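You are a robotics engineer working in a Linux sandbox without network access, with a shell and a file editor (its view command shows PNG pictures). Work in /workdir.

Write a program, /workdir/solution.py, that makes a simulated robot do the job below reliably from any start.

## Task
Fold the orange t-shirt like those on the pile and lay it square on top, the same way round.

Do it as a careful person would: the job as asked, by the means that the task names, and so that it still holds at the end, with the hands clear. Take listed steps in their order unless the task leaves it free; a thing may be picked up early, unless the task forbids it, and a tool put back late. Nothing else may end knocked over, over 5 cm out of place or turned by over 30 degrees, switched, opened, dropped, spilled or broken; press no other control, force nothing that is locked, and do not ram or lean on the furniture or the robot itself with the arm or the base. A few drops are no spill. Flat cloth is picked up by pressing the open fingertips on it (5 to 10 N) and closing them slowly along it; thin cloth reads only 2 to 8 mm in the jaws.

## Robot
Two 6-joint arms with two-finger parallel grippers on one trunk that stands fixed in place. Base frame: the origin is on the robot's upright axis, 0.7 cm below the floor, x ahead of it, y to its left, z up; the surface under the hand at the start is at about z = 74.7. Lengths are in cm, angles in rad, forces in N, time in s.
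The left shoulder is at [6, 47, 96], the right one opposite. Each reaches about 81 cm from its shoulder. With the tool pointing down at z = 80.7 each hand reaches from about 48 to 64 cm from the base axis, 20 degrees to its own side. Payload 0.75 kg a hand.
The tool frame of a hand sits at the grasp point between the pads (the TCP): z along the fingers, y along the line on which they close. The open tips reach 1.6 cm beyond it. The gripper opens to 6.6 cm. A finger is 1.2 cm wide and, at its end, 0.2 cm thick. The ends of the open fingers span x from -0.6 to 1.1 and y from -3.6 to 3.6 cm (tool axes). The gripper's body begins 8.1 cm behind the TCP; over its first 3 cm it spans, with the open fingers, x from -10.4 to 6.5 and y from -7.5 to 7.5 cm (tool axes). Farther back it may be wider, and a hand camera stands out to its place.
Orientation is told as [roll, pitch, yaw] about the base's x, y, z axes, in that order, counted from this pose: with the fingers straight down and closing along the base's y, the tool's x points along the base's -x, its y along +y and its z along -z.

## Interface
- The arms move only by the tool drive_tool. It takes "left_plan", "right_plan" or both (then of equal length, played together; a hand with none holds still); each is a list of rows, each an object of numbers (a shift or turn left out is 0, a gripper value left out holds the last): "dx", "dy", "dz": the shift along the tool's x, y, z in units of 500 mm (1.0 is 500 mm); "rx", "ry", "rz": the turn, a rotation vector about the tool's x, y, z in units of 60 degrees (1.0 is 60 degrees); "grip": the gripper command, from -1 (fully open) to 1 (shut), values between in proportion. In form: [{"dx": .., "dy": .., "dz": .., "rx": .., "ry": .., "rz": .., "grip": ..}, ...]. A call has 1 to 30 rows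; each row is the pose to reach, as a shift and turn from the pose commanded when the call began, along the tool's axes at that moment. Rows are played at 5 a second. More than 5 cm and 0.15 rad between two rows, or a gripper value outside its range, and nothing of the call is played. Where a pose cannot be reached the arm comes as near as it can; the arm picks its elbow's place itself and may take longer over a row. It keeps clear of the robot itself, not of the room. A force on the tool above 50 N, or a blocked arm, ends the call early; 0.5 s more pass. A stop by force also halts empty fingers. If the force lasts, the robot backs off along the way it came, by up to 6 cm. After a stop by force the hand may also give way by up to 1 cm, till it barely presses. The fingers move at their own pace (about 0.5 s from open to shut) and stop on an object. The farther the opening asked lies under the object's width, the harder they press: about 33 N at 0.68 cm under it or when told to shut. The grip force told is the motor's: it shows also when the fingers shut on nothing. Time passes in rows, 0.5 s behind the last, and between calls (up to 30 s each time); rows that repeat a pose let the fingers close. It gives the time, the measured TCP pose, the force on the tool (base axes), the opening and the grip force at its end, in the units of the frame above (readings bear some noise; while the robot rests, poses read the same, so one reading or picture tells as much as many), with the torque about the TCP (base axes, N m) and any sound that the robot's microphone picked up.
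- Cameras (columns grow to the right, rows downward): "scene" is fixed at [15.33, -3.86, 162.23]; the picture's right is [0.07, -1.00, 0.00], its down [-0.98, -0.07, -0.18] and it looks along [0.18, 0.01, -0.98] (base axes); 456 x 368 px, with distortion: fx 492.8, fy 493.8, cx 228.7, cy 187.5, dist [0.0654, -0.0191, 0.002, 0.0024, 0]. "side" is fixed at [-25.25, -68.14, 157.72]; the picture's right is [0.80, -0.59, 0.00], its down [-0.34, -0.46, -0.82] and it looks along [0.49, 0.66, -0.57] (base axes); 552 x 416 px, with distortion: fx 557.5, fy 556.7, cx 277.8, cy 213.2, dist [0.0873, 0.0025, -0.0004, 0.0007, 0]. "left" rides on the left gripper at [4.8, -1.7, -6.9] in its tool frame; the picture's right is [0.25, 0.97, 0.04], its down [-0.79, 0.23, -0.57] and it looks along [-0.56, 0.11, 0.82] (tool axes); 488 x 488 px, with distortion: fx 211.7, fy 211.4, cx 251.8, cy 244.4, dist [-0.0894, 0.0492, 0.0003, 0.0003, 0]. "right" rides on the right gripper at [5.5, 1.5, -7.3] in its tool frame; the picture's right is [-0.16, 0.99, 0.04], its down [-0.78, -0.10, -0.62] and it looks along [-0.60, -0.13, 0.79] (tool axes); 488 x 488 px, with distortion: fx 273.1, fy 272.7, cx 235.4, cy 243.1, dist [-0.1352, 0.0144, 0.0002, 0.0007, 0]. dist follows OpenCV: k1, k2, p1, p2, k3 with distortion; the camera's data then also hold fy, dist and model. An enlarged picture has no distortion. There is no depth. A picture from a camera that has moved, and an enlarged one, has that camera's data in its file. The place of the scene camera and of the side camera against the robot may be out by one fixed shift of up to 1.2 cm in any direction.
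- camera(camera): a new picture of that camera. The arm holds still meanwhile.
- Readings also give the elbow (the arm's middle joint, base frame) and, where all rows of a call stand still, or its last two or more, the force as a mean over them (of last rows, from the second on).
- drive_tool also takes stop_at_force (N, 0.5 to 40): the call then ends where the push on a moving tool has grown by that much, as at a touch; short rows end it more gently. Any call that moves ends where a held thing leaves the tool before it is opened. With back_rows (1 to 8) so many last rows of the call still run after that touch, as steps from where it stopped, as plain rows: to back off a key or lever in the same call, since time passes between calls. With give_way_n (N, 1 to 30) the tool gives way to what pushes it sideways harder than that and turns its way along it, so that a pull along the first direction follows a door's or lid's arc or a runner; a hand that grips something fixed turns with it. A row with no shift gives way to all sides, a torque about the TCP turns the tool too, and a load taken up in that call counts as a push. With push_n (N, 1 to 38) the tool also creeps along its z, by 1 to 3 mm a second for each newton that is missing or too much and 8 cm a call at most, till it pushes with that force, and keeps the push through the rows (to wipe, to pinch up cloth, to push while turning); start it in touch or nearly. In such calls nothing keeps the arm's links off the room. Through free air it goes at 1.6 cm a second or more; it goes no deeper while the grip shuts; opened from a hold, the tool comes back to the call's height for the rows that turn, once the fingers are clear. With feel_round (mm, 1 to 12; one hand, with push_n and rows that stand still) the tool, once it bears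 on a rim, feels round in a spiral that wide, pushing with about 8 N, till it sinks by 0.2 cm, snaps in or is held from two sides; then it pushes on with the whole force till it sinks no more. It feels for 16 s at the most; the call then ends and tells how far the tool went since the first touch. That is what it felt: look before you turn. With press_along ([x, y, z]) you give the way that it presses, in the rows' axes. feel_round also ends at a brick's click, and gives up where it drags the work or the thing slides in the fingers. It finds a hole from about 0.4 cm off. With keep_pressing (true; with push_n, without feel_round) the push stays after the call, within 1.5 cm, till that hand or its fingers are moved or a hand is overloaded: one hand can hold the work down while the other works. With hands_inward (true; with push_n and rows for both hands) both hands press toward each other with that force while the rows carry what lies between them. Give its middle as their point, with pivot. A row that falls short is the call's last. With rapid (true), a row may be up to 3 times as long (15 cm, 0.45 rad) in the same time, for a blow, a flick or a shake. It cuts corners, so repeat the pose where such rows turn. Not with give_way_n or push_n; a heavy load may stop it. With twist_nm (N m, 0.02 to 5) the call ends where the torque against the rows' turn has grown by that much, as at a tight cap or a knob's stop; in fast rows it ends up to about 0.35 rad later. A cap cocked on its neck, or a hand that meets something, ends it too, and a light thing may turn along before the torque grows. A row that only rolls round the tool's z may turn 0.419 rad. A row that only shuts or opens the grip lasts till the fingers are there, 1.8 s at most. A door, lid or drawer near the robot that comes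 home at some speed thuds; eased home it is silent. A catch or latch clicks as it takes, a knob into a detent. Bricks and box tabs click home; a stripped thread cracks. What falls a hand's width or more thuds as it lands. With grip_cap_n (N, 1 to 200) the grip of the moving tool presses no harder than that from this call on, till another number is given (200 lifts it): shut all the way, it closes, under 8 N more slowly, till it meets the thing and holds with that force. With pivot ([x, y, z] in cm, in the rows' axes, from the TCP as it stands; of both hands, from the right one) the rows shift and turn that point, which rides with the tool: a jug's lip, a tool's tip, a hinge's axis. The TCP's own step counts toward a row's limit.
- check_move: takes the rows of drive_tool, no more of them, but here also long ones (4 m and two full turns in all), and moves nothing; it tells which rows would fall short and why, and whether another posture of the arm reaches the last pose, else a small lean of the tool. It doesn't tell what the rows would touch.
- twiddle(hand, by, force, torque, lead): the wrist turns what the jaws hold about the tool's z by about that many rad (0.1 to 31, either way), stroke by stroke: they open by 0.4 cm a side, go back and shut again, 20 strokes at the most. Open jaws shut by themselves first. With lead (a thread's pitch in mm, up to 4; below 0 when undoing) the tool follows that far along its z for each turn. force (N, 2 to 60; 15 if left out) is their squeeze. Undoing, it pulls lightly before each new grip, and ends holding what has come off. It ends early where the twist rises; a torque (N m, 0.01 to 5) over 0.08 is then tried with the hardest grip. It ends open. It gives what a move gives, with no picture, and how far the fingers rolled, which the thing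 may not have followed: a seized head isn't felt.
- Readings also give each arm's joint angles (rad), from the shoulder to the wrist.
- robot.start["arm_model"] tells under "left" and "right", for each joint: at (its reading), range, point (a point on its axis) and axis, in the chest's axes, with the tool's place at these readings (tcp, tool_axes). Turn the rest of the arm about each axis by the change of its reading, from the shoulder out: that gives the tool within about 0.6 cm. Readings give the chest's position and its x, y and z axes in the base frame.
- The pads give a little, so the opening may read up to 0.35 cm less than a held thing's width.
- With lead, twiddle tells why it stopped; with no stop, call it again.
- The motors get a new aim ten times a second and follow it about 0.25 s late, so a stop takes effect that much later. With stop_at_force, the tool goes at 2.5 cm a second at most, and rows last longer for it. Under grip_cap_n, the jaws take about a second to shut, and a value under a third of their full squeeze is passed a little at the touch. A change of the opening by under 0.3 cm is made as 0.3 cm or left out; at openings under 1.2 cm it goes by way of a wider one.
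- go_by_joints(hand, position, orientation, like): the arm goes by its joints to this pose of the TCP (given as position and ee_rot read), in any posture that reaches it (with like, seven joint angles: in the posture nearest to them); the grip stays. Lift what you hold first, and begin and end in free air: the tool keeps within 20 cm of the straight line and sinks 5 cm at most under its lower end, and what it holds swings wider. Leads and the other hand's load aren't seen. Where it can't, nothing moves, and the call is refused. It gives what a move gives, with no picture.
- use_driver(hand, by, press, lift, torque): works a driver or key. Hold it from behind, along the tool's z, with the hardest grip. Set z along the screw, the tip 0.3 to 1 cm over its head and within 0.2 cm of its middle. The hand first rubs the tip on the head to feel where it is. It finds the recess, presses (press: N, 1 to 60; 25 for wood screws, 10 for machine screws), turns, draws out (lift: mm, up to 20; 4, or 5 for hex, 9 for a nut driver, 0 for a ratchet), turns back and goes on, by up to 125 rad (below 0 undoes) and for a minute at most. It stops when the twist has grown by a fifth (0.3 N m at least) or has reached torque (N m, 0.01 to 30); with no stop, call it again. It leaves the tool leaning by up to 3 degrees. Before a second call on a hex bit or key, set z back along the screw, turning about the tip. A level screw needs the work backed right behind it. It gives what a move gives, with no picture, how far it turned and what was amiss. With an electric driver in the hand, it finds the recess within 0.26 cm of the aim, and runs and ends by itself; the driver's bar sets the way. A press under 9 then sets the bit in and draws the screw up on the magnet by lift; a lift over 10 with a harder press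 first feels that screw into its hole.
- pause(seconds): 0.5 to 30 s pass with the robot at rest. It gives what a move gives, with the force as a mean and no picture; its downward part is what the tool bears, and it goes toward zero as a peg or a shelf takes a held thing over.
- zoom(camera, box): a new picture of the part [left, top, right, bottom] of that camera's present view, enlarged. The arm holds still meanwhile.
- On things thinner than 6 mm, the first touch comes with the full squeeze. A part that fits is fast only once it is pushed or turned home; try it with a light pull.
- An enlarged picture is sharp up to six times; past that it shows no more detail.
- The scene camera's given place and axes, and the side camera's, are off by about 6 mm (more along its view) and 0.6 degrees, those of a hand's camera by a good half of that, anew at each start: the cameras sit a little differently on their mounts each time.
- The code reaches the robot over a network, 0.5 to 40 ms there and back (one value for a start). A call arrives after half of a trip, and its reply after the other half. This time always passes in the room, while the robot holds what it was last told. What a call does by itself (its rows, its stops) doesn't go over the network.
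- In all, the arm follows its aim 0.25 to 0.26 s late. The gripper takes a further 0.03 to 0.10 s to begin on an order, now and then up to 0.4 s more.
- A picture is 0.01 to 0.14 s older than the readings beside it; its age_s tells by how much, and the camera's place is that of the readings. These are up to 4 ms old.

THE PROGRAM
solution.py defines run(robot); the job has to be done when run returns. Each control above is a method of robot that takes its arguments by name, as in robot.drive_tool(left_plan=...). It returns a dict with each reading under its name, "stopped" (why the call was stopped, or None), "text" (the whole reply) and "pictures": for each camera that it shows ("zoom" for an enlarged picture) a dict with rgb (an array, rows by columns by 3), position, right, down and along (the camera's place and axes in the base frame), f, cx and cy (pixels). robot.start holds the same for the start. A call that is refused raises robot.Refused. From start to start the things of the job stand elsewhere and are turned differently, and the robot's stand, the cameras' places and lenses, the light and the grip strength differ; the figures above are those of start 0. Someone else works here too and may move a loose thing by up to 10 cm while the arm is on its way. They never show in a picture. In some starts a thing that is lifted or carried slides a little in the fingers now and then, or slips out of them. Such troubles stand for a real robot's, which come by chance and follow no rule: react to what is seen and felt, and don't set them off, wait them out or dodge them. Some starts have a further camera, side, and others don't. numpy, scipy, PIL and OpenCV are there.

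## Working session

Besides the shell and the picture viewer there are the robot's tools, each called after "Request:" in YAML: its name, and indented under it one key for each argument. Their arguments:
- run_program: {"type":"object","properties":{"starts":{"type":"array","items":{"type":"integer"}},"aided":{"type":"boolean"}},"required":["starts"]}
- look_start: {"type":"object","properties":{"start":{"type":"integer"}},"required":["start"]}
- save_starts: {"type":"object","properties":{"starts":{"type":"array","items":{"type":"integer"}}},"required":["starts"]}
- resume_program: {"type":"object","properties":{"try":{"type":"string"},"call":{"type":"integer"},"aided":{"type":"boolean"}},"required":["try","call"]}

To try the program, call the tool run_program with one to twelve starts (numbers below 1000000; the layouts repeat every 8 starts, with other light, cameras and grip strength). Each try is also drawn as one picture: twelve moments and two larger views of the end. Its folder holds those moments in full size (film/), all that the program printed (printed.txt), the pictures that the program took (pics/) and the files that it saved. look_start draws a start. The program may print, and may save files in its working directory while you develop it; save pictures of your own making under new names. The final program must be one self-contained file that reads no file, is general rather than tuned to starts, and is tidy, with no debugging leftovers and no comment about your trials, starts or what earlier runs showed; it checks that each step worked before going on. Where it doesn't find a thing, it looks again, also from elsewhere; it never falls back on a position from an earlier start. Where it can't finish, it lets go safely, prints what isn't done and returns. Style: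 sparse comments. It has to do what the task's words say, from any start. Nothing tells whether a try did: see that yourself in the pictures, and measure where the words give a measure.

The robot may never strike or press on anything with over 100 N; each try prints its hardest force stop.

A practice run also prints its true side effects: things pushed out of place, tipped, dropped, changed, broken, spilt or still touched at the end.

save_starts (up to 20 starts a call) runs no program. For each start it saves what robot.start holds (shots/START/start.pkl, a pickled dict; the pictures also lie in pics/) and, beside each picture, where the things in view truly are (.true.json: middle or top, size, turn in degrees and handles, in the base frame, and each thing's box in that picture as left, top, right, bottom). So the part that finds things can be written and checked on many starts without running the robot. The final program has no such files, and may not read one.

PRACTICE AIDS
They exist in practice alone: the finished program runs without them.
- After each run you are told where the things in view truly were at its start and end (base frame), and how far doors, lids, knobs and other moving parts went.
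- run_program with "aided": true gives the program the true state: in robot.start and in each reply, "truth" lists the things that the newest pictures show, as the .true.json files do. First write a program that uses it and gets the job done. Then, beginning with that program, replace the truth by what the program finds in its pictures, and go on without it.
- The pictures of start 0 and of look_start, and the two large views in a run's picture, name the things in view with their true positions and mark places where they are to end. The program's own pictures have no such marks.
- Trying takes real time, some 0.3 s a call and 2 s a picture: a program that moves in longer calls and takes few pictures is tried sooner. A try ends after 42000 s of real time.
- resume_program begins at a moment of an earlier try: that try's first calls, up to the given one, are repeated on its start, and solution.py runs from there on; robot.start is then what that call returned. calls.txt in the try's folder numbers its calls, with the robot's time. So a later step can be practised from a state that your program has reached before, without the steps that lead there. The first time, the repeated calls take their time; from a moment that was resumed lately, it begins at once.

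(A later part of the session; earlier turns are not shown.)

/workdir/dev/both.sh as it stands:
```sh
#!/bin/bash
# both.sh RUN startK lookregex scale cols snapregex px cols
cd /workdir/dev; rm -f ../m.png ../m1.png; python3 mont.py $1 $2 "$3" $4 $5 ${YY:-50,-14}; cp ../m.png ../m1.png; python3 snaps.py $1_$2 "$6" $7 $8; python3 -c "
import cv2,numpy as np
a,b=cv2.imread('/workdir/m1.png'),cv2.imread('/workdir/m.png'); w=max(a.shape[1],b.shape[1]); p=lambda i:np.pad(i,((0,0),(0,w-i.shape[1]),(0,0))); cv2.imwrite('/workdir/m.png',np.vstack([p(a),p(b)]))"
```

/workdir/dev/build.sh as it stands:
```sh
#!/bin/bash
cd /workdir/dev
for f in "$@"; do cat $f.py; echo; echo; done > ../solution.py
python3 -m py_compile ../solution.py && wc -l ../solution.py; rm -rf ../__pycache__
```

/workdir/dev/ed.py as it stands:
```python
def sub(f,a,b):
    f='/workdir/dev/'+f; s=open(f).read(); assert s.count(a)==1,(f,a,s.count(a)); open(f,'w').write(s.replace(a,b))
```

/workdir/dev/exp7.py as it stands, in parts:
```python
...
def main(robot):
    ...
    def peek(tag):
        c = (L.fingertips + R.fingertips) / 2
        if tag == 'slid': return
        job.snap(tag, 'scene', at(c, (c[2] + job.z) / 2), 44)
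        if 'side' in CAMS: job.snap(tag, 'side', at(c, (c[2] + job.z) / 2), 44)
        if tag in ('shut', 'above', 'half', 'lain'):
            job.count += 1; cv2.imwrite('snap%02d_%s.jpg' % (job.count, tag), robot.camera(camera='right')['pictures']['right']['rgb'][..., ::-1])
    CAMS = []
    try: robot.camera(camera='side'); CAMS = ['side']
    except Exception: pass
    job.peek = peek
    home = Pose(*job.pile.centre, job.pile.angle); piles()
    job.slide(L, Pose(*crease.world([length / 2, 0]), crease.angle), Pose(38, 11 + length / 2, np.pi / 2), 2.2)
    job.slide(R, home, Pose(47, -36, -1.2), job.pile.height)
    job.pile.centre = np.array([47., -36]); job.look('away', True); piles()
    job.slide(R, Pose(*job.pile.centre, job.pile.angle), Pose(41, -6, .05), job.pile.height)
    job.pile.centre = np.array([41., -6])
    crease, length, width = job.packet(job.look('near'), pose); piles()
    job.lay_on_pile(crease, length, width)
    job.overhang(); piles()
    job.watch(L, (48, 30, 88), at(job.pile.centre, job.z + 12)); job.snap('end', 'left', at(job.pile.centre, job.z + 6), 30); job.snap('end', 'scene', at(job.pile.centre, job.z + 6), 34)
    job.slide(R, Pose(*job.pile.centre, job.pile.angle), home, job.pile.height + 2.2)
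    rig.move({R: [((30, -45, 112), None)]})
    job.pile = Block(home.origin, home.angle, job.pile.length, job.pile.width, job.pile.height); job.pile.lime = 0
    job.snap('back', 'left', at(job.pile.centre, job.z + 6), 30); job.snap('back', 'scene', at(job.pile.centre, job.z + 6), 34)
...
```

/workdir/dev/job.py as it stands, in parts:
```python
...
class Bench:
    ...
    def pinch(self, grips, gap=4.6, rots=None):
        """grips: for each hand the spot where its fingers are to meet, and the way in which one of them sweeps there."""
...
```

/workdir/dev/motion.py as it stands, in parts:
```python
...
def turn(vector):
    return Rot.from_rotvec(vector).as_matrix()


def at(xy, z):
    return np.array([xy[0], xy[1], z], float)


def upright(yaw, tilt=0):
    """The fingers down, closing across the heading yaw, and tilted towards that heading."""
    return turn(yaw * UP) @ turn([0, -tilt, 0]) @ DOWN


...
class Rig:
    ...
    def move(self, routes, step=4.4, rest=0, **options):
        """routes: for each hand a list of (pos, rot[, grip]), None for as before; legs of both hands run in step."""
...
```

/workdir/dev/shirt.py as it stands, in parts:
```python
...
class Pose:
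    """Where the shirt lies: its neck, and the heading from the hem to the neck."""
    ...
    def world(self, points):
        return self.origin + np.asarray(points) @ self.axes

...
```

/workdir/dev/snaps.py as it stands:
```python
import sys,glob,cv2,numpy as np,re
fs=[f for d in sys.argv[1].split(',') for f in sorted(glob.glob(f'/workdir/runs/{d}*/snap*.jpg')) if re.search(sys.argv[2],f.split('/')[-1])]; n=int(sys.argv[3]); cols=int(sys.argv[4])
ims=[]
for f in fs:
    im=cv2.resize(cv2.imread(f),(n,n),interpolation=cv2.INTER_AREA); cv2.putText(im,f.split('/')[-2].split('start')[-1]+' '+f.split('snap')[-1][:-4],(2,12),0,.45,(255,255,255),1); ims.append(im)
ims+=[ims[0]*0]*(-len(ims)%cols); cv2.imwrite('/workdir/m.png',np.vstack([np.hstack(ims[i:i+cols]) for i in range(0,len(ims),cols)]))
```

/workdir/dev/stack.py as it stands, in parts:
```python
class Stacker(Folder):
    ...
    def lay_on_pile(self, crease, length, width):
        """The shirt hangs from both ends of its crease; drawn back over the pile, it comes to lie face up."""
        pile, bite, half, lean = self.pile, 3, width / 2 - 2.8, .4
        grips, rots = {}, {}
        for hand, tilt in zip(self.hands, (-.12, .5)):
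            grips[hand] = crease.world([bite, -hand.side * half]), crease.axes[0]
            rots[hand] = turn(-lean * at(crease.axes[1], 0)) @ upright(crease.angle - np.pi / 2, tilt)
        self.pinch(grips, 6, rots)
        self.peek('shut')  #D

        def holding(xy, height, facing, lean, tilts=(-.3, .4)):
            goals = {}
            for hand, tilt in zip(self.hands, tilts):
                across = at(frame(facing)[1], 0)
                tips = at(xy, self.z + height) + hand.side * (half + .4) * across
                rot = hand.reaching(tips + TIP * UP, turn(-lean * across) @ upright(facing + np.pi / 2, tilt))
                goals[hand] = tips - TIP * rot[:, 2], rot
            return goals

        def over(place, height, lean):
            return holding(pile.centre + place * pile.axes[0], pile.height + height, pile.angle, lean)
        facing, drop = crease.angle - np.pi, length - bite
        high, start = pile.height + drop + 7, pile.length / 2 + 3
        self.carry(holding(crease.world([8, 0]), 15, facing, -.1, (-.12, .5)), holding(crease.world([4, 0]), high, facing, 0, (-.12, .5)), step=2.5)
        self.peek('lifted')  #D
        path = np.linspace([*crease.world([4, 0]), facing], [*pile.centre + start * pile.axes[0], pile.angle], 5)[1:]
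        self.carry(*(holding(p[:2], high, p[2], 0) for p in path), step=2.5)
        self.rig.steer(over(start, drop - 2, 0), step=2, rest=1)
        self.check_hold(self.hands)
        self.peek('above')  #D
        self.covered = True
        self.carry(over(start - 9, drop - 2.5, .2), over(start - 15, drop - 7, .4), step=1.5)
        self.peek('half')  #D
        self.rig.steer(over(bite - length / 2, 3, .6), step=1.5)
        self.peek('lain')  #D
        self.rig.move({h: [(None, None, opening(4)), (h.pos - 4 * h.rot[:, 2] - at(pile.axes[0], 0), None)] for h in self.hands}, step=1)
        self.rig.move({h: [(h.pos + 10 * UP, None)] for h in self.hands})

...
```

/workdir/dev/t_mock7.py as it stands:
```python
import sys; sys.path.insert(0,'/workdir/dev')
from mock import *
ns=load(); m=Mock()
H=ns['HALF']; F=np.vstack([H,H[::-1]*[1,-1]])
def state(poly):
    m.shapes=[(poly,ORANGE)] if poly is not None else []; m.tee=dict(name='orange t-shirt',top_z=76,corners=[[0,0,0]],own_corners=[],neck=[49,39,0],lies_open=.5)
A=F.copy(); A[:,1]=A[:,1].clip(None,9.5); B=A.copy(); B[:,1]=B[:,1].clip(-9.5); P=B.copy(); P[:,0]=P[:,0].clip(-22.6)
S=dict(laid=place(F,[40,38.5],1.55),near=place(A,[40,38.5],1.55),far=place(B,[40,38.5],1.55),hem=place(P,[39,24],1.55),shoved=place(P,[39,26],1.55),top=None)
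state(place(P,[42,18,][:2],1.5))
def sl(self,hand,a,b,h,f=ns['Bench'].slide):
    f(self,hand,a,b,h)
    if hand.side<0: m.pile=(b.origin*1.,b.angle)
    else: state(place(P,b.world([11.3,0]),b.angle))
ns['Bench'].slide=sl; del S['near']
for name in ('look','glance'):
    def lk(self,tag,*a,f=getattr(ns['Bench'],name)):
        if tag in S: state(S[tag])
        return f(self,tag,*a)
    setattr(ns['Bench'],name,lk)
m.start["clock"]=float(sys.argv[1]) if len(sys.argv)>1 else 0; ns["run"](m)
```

```bash
cd /workdir/dev; python3 - <<'E'
from ed import sub
sub('stack.py',"""        pile, bite, half, lean = self.pile, 3, width / 2 - 2.8, .4
        grips, rots = {}, {}
        for hand, tilt in zip(self.hands, (-.12, .5)):
            grips[hand] = crease.world([bite, -hand.side * half]), crease.axes[0]
            rots[hand] = turn(-lean * at(crease.axes[1], 0)) @ upright(crease.angle - np.pi / 2, tilt)
        self.pinch(grips, 6, rots)
        self.peek('shut')  #D

        def holding(xy, height, facing, lean, tilts=(-.3, .4)):
""","""        pile, bite, half = self.pile, 3, max(width / 2 - 2.8, 6.5)
        facing, drop = crease.angle - np.pi, length - bite

        def holding(xy, height, facing, lean, tilts=(.4, .4)):
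""")
sub('stack.py',"upright(facing + np.pi / 2, tilt))","upright(facing - hand.side * np.pi / 2, tilt))")
sub('stack.py',"""        facing, drop = crease.angle - np.pi, length - bite
        high, start""","""        self.rig.move({self.left: [((44, 24, self.z + 26), upright(-1.7))]})
        self.pinch({h: (crease.world([bite, -h.side * half]), crease.axes[0]) for h in self.hands}, 6,
                   {h: rot for h, (_, rot) in holding(crease.origin, 0, facing, -.22, (.3, .5)).items()})
        self.peek('shut')  #D
        high, start""")
sub('stack.py',"-.1, (-.12, .5)), holding(crease.world([4, 0]), high, facing, 0, (-.12, .5))","-.1, (.3, .5)), holding(crease.world([2, 0]), high, facing + .3, 0)")
sub('stack.py',"[*crease.world([4, 0]), facing]","[*crease.world([2, 0]), facing + .3]")
sub('stack.py',"over(start - 9, drop - 2.5, .2), over(start - 15, drop - 7, .4)","over(start - 9, drop - 2.5, .2), over(start - 15, drop - 7, .25)")
sub('stack.py',"over(bite - length / 2, 3, .6)","over(bite - length / 2, 2.5, .25)")
sub('exp7.py',"Pose(38, 11 + length","Pose(38, 12 + length")
sub('exp7.py',"Pose(41, -6, .05)","Pose(41, -4, 0)")
sub('exp7.py',"[41., -6]","[41., -4]")
E
./build.sh motion vision scene shirt job unfold fold stack shim exp7; time python3 t_mock7.py; grep -v '^  [lr] ' /tmp/mock/log.txt | cut -c1-200
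```

```text
1251 ../solution.py
limit right [2] [30. 14. 76.] [ 1.33  1.22  0.59 -0.5   1.05  1.58] ['lay_on_pile:1149', 'pinch:840', 'press:845']
start keys ['stopped', 'text', 'clock', 'left_position', 'left_ee_rot', 'left_contact_force', 'left_torque', 'left_finger_gap', 'left_finger_force', 'left_joint angles', 'left_elbow', 'right_position'
clock 0
pile [ 48. -36.] 23 [21.47 19.27  5.62]
LOOK 1 survey area 400 [] [49, 39, 0] 0.5 real 2
packet [41.17  6.09] 85.91297510202719 size 22.3 19.1 fill 0.94 [[ 10.1  11.8  11.5  10.9  10.8  11.4  11.9   9.9]
 [-10.6 -10.7 -10.7 -10.6 -10.6 -10.7 -10.6 -10.6]] [[ 9.5  9.5  9.5  9.5  9.6  9.6  9.5  9.5]
 [-9.5 -9.6 -9.5 -9.5 -9.5 -9.6 -9.6 -9.5]] [[0, 0, 0]] 1.7999999999999972
piles [] []
pile [ 47. -36.] -69 [21.49 19.29  5.6 ]
LOOK 2 away area 400 [] [49, 39, 0] 0.5 real 5
piles [] []
pile [41.03 -4.01] 0 [21.48 19.35  5.56]
LOOK 3 near area 400 [] [49, 39, 0] 0.5 real 7
packet [37.97 22.48] 89.88786980574727 size 22.3 19.1 fill 0.94 [[ 10.   11.9  11.4  10.9  10.8  11.4  11.8  10.1]
 [-10.6 -10.6 -10.6 -10.6 -10.6 -10.6 -10.6 -10.6]] [[ 9.6  9.6  9.6  9.6  9.6  9.6  9.6  9.5]
 [-9.5 -9.5 -9.5 -9.5 -9.5 -9.5 -9.5 -9.4]] [[0, 0, 0]] 1.7999999999999972
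piles [] []
pinch left [44.7  14.87] 90 [ -11.  -15. -177.]
pinch right [31.21 14.9 ] 90 [ 14. -28.  -7.]
LOOK 18 top area 0 [] [49, 39, 0] 0.5 real 13
overhang [[-0.2772633549902661, -0.2772633549902661], [-0.5772633549902633, -0.5772633549902633], [-0.23820770456918083, -0.23820770456918083], [0.2617922954308227, 0.26179229543082094]] lime [[-4.2, 
piles [] []
LOOK 23 top area 0 [] [49, 39, 0] 0.5 real 17
overhang [[-0.07726335499026327, -0.07726335499026682], [-0.4772633549902672, -0.5772633549902597], [-0.3382077045691769, -0.33820770456917515], [0.06179229543082343, 0.06179229543082165]] lime [[-3.9
piles [] []
real 17.436059951782227
real	0m18.076s
user	0m22.039s
sys	0m1.034s
```

```bash
cd /workdir/dev; sed -i 's/Pose(38, 12 + length/Pose(37.5, 11 + length/' exp7.py; sed -i 's/Pose(41, -4, 0)/Pose(41, -5, 0)/; s/\[41., -4\]/[41., -5]/' exp7.py; ./build.sh motion vision scene shirt job unfold fold stack shim exp7; python3 t_mock7.py; tail -1 /tmp/mock/log.txt
```

```text
1251 ../solution.py
real 16.53680729866028
```

Request:
resume_program:
  try: "022_start21"
  call: 334
  aided: true

```text
start 21: the program ran to its end; ended at 477 s after 197 calls; force stops 0; side effects: none; picture: runs/025_start21/film.png
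truly, at the start (base frame, cm): orange t-shirt middle [46.9, 9.9, 76.9], its own corners (two of the hem, then the upper outer ends) [[41.6, 13.6, 74.0], [47.7, 13.1, 75.9], [52.3, 3.9, 73.9], [41.3, 17.0, 73.9]], the middle of its top edge [58.8, 10.7, 74.0], 20% lying open; folded orange t-shirt middle [53.8, -19.8, 78.7]; folded orange t-shirt middle [53.7, -20.4, 76.7]; folded orange t-shirt middle [54.3, -19.7, 74.8]
truly, at the end (base frame, cm): orange t-shirt middle [52.2, -19.3, 80.2], its own corners (two of the hem, then the upper outer ends) [[62.2, -10.1, 81.5], [62.1, -24.3, 79.1], [55.8, -15.6, 80.7], [55.6, -25.5, 79.8]], the middle of its top edge [63.8, -19.3, 79.1], 26% lying open
```

```bash
cd /workdir/dev; grep -v '^  [lr] ' ../runs/025*/log.txt | cut -c1-330; YY=50,-60 ./both.sh 025 start21 . .55 5 . 250 6
```

```text
start keys ['stopped', 'text', 'clock', 'left_position', 'left_ee_rot', 'left_contact_force', 'left_torque', 'left_finger_gap', 'left_finger_force', 'left_joint angles', 'left_elbow', 'right_position', 'right_ee_rot', 'right_contact_force', 'right_torque', 'right_finger_gap', 'right_finger_force', 'right_joint angles', 'right_el
clock 335.1
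[24, 0, 15, 5, 26, 22, 67, 24, 8, 54, 0, 59, 0, 41, 21] [array([ 0.02,  0.06,  0.05,  0.27, -0.19, -0.07]), array([ 0.05,  0.03,  0.05,  0.08,  0.43, -0.01]), array([ 0.06,  0.01,  0.05, -0.25,  0.6 , -0.1 ])]
pile [ 53.7  -20.19] -3 [21.91 19.49  5.36]
LOOK 1 survey area 422 [[48.3, 18.3, 74.7], [38.6, 17.5, 74.9], [46.3, 7.3, 75.6], [35.2, 8.6, 75.6]] [41.8, 17.4, 74.1] 0.25 real 19
packet [42.74  7.07] 86.45523872956173 size 23.1 18.8 fill 0.97 [[ 10.9  12.1  12.1  11.   11.2  11.3  11.4  11.1]
 [-11.2 -11.3 -11.5 -11.4 -11.5 -11.6 -11.8 -11.9]] [[  9.3   9.4   9.4   9.4   9.6   9.5   9.4   9.2]
 [ -9.   -8.8  -9.2  -9.4  -9.6  -9.7  -9.8 -10. ]] [[32.8, -4.6, 75.8], [50.4, -4.5, 74.6], [53.2, 16.9, 75.1], [34.8, 18.3, 76.7]] 4.550000000000011
piles [(None, None), (None, None)] [[54.6, -20.3], [54.3, -20.7]]
pile [ 48.46 -33.99] -61 [21.78 19.31  4.97]
LOOK 2 away area 433 [[41.9, 33.0, 74.8], [32.5, 31.6, 74.8], [40.7, 22.0, 75.4], [29.5, 22.6, 75.6]] [35.6, 31.8, 74.1] 0.24 real 142
piles [(None, None), (None, None), (None, None)] [[48.4, -35.0], [48.8, -34.7], [50.0, -34.5]]
pile [42.94 -7.61] -7 [21.5  19.07  4.83]
LOOK 3 near area 433 [[41.9, 33.0, 74.8], [32.5, 31.6, 74.8], [40.7, 22.0, 75.4], [29.5, 22.6, 75.6]] [35.6, 31.8, 74.1] 0.24 real 196
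packet [37.25 21.69] 90.64499260645587 size 23.8 19.0 fill 0.96 [[ 10.9  11.9  12.5  11.1  11.1  11.6  11.9  11.7]
 [-11.4 -11.5 -11.5 -11.6 -11.8 -12.  -12.1 -12.2]] [[  9.4   9.4   9.6   9.6   9.6   9.6   9.4   9.2]
 [ -8.9  -8.9  -9.1  -9.5  -9.7  -9.9  -9.9 -10. ]] [[28.5, 32.3, 76.6], [27.9, 9.2, 75.8], [45.4, 10.4, 74.6], [46.8, 32.1, 74.9]] 4.25
piles [(None, None), (None, None)] [[43.2, -8.1], [43.1, -7.6]]
pinch left [44.05 12.99] 91 [ -10.  -14. -176.]
pinch right [30.65 12.84] 91 [ 14. -28.  -6.]
LOOK 18 top area 32 [[54.9, -2.2, 81.3], [53.3, -15.9, 80.7], [47.8, -6.3, 81.3], [46.6, -16.2, 80.4]] [55.5, -11.0, 80.2] 0.26 real 619
overhang [[0.3643291329925997, -1.0356708670073989], [1.8643291329925997, 1.6643291329925987], [2.9507588685384434, 2.850758868538451], [-0.14924113146154916, 0.5507588685384448]] lime [[1.0, -2.6], [1.0, -2.1], [1.1, -2.2]]
true [[-9.0, -11.2], [12.9, -10.9], [8.9, 10.3], [-9.2, 7.0]] pile [[-9.4, -9.4], [8.7, -9.9], [11.6, 8.0], [-9.5, 9.3]] neck [12.89 -1.75] thick 4.8999999999999915
piles [(None, None), (None, None)] [[43.2, -8.2], [43.1, -7.7]]
LOOK 23 top area 82 [[62.2, -10.1, 81.5], [62.1, -24.3, 79.1], [55.8, -15.6, 80.7], [55.6, -25.5, 79.8]] [63.8, -19.3, 79.1] 0.26 real 748
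overhang [[3.764329132992602, 3.0643291329926043], [-0.635670867007402, -0.8356708670074013], [-0.7492411314615541, 0.6507588685384516], [3.8507588685384473, 3.450758868538454]] lime [[-1.7, -0.2], [-1.4, -0.1], [-1.4, 0.2]]
true [[-12.4, 9.9], [-11.5, -8.6], [10.9, -7.3], [5.6, 13.8]] pile [[-12.9, -6.0], [5.0, -6.2], [8.0, 11.7], [-13.0, 12.6]] neck [10.04  1.41] thick 4.799999999999997
piles [(None, None), (None, None)] [[50.6, -17.0], [50.9, -16.7]]
real 749.3850383758545
```

View /workdir/m.png

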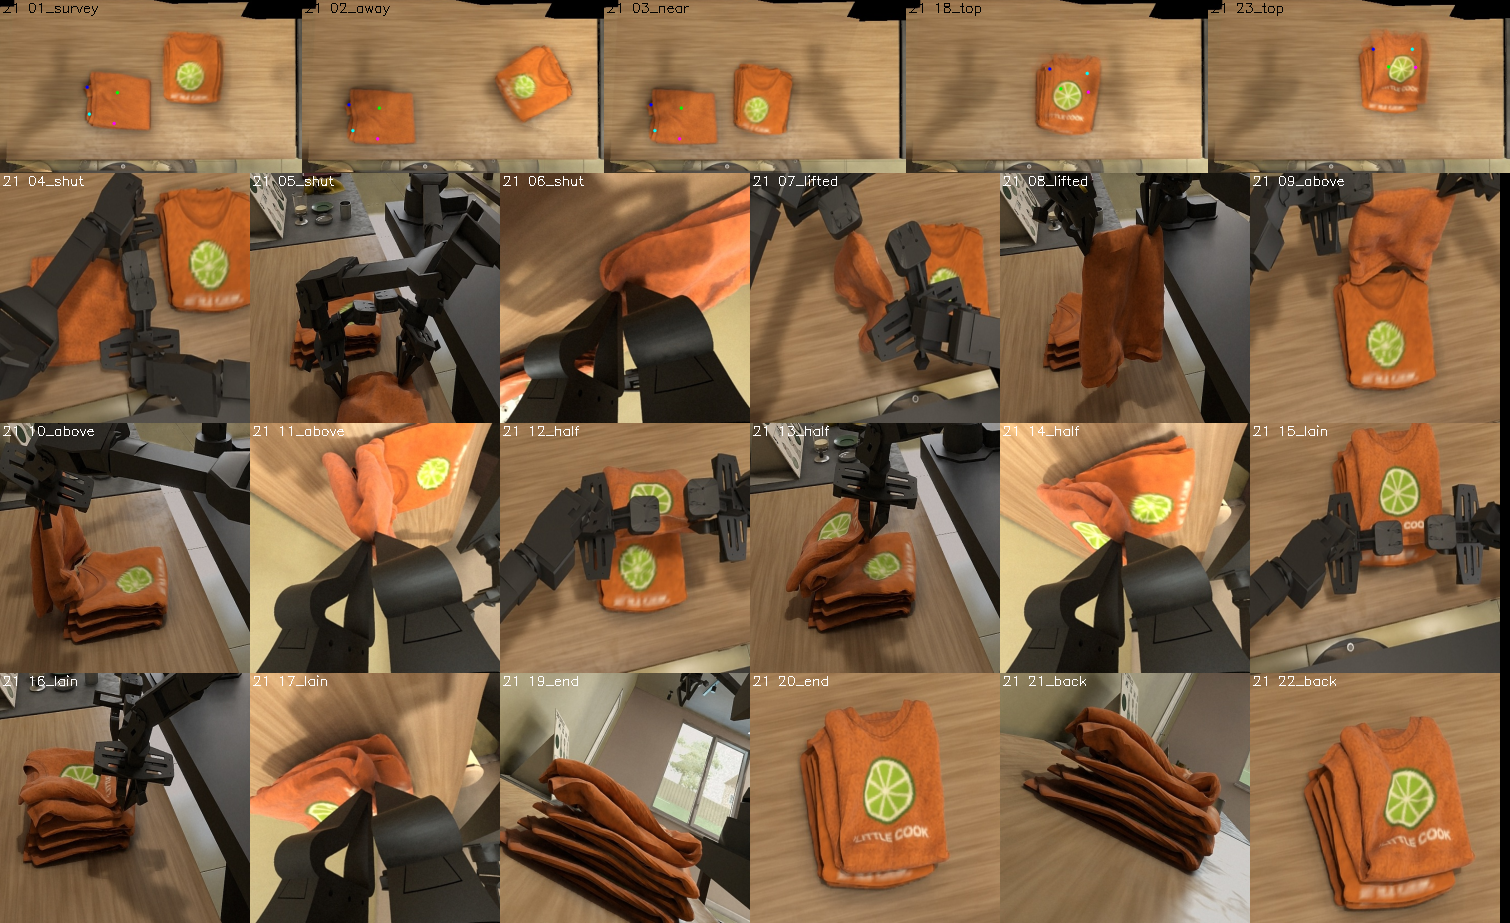

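```bash
cd /workdir/dev; awk '/^pinch left/,/LOOK 18/' ../runs/025*/log.txt | cut -c1-150 | head -48; python3 snaps.py 025 '10_ab|13_h|16_l|19_|20_|22_' 420 3
```

```text
pinch left [44.05 12.99] 91 [ -10.  -14. -176.]
pinch right [30.65 12.84] 91 [ 14. -28.  -6.]
  l t408.2 (9s) cmd [44.7  9.7 79.5] err [-0.3  0.5 -1. ] F [-10.    9.2   1.3] gap 5.96 
  r t408.2 (9s) cmd [29.5  9.4 79.4] err [ 0.1 -0.4 -0.7] F [0.  0.7 2.5] gap 6.01 
  l t408.9 (11s) cmd [45.   9.2 77.7] err [-0.3  0.6 -1.1] F [-11.2  10.2   2.1] gap 5.96 
  r t408.9 (11s) cmd [29.3  9.9 77.3] err [ 0.2 -0.9 -1. ] F [-2.5 -9.3  4.1] gap 6.01 
  l t409.7 (9s) cmd [45.   9.1 77.8] err [-0.2  0.6 -1.1] F [-11.9  10.7   2.1] gap 5.96 
  r t409.7 (9s) cmd [29.2 10.3 77.7] err [ 0.3 -0.9 -1.2] F [ -2.  -11.4   1.8] gap 6.01 
  l t412.2 (51s) cmd [44.9 12.  77.3] err [-0.7 -0.5 -1.5] F [ 7.7 -9.1  7.9] gap 0.84 {'push_n': 6}
  r t412.2 (51s) cmd [29.2 13.2 77. ] err [ 1.1 -0.1 -0.7] F [ -2.6 -14.   10.3] gap 0.66 {'push_n': 6}
  l t415.6 (48s) cmd [ 44.4  14.5 108. ] err [-0.3 -0.3 -3.2] F [-0.6  0.2 -3.8] gap 0.57 
  r t415.6 (48s) cmd [ 29.8   9.2 107.7] err [ 0.4  0.3 -3.6] F [ 0.8 -1.  -4.7] gap 0.64 
  l t419.7 (48s) cmd [ 56.9  -1.1 107.2] err [-0.3  0.  -2.4] F [-3.9  2.7 -0.4] gap 0.26 
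  r t419.7 (48s) cmd [ 55.4 -17.1 107.9] err [ 0.1  0.4 -2. ] F [-13.4  -6.2  -5.7] gap 0.62 
  l t421.2 (26s) cmd [ 57.3  -1.2 100.9] err [-0.6 -0.1 -2.4] F [-12.    8.1  -0.9] gap 0.26 
  r t421.2 (26s) cmd [ 55.4 -17.5 100.9] err [ 0.2  0.3 -1.2] F [-1.4  0.1  1.4] gap 0.62 
  l t422.1 (18s) cmd [ 57.6  -1.1 100.8] err [-0.9 -0.4 -2.5] F [-13.3   8.7  -3.3] gap 0.26 
  r t422.1 (18s) cmd [ 55.4 -17.3 100.1] err [ 0.2  0.2 -1.4] F [4.3 2.4 2.8] gap 0.62 
  l t425.4 (62s) cmd [42.3  0.3 93.9] err [-0.5  0.2 -3. ] F [  7.9 -10.2  -1.1] gap 0.26 
  r t425.4 (62s) cmd [ 40.3 -15.1  93.9] err [ 0.1  0.  -1.8] F [ 7.1  7.8 -1.3] gap 0.62 
  l t428.0 (44s) cmd [35.3  1.  85.6] err [-0.5  0.3 -2.4] F [ 5.2 -8.7 -1.3] gap 0.26 
  r t428.0 (44s) cmd [ 32.7 -14.1  84.4] err [ 0.3  0.1 -0.7] F [1.5 1.4 2.2] gap 0.62 
  l t428.8 (20s) cmd [35.2  1.  85. ] err [-0.3  0.3 -1.9] F [ 2.9 -5.3 -0.3] gap 0.26 
  r t428.8 (20s) cmd [ 32.5 -14.2  83.3] err [ 0.3  0.1 -0.5] F [1.1 2.9 2.5] gap 0.64 
  l t430.8 (29s) cmd [33.5  2.7 88.6] err [-0.   0.5 -2.6] F [ 4.5 -6.1 -2.3] gap 3.96 
  r t430.8 (29s) cmd [ 30.4 -15.5  86.8] err [ 0.4 -0.3 -1.4] F [ 4.6  4.5 -2.6] gap 4.03 
  l t431.9 (1s) cmd [33.5  2.7 98.6] err [-0.2  0.7 -3.2] F [ 1.3  0.7 -3.8] gap 3.96 
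  r t431.9 (1s) cmd [ 30.4 -15.5  96.8] err [-0.1 -0.4 -2. ] F [-0.7 -0.8 -3.6] gap 4.03 
  l t435.8 (3s) cmd [ 30.  45. 112.] err [-0.2 -0.  -1.8] F [ 0.2 -0.5 -3.4] gap 6.58 
  r t435.8 (3s) cmd [ 30. -45. 112.] err [ 0.4  0.2 -1.3] F [-0.8  0.6 -3.7] gap 6.60 
  l t439.4 (1s) cmd [ 34.  21. 119.] err [-0.   0.1 -0.4] F [-6.5  7.1 -8.9] gap 6.58 
  r t439.4 (1s) cmd [ 34. -21. 119.] err [ 0.2 -0.2 -0.8] F [-6.5 -6.3 -7.7] gap 6.60 
  l t440.6 (1s) cmd [ 37.5  20.  120. ] err [ 0.1  0.1 -0.5] F [-5.8  6.2 -7.1] gap 6.58 
  r t440.6 (1s) cmd [ 37.5 -20.  120. ] err [ 0.4 -0.  -0.8] F [1.1 1.4 1.4] gap 6.60 
  l t441.8 (1s) cmd [ 41.  19. 120.] err [ 0.2 -0.1 -0.5] F [ 0.2 -1.   3.7] gap 6.58 
  r t441.8 (1s) cmd [ 41. -19. 120.] err [ 0.4  0.  -0.7] F [-0.1 -0.6 -0.3] gap 6.60 
  r t443.9 (1s) cmd [ 44. -44. 120.] err [ 0.3  0.3 -1. ] F [7.8 1.8 4.3] gap 6.60 
  r t445.2 (1s) cmd [ 36. -46. 119.] err [ 0.3  0.4 -0.6] F [7.1 1.1 4.7] gap 6.60 
LOOK 18 top area 32 [[54.9, -2.2, 81.3], [53.3, -15.9, 80.7], [47.8, -6.3, 81.3], [46.6, -16.2, 80.4]] [55.5, -11.0, 80.2] 0.26 real 619
```

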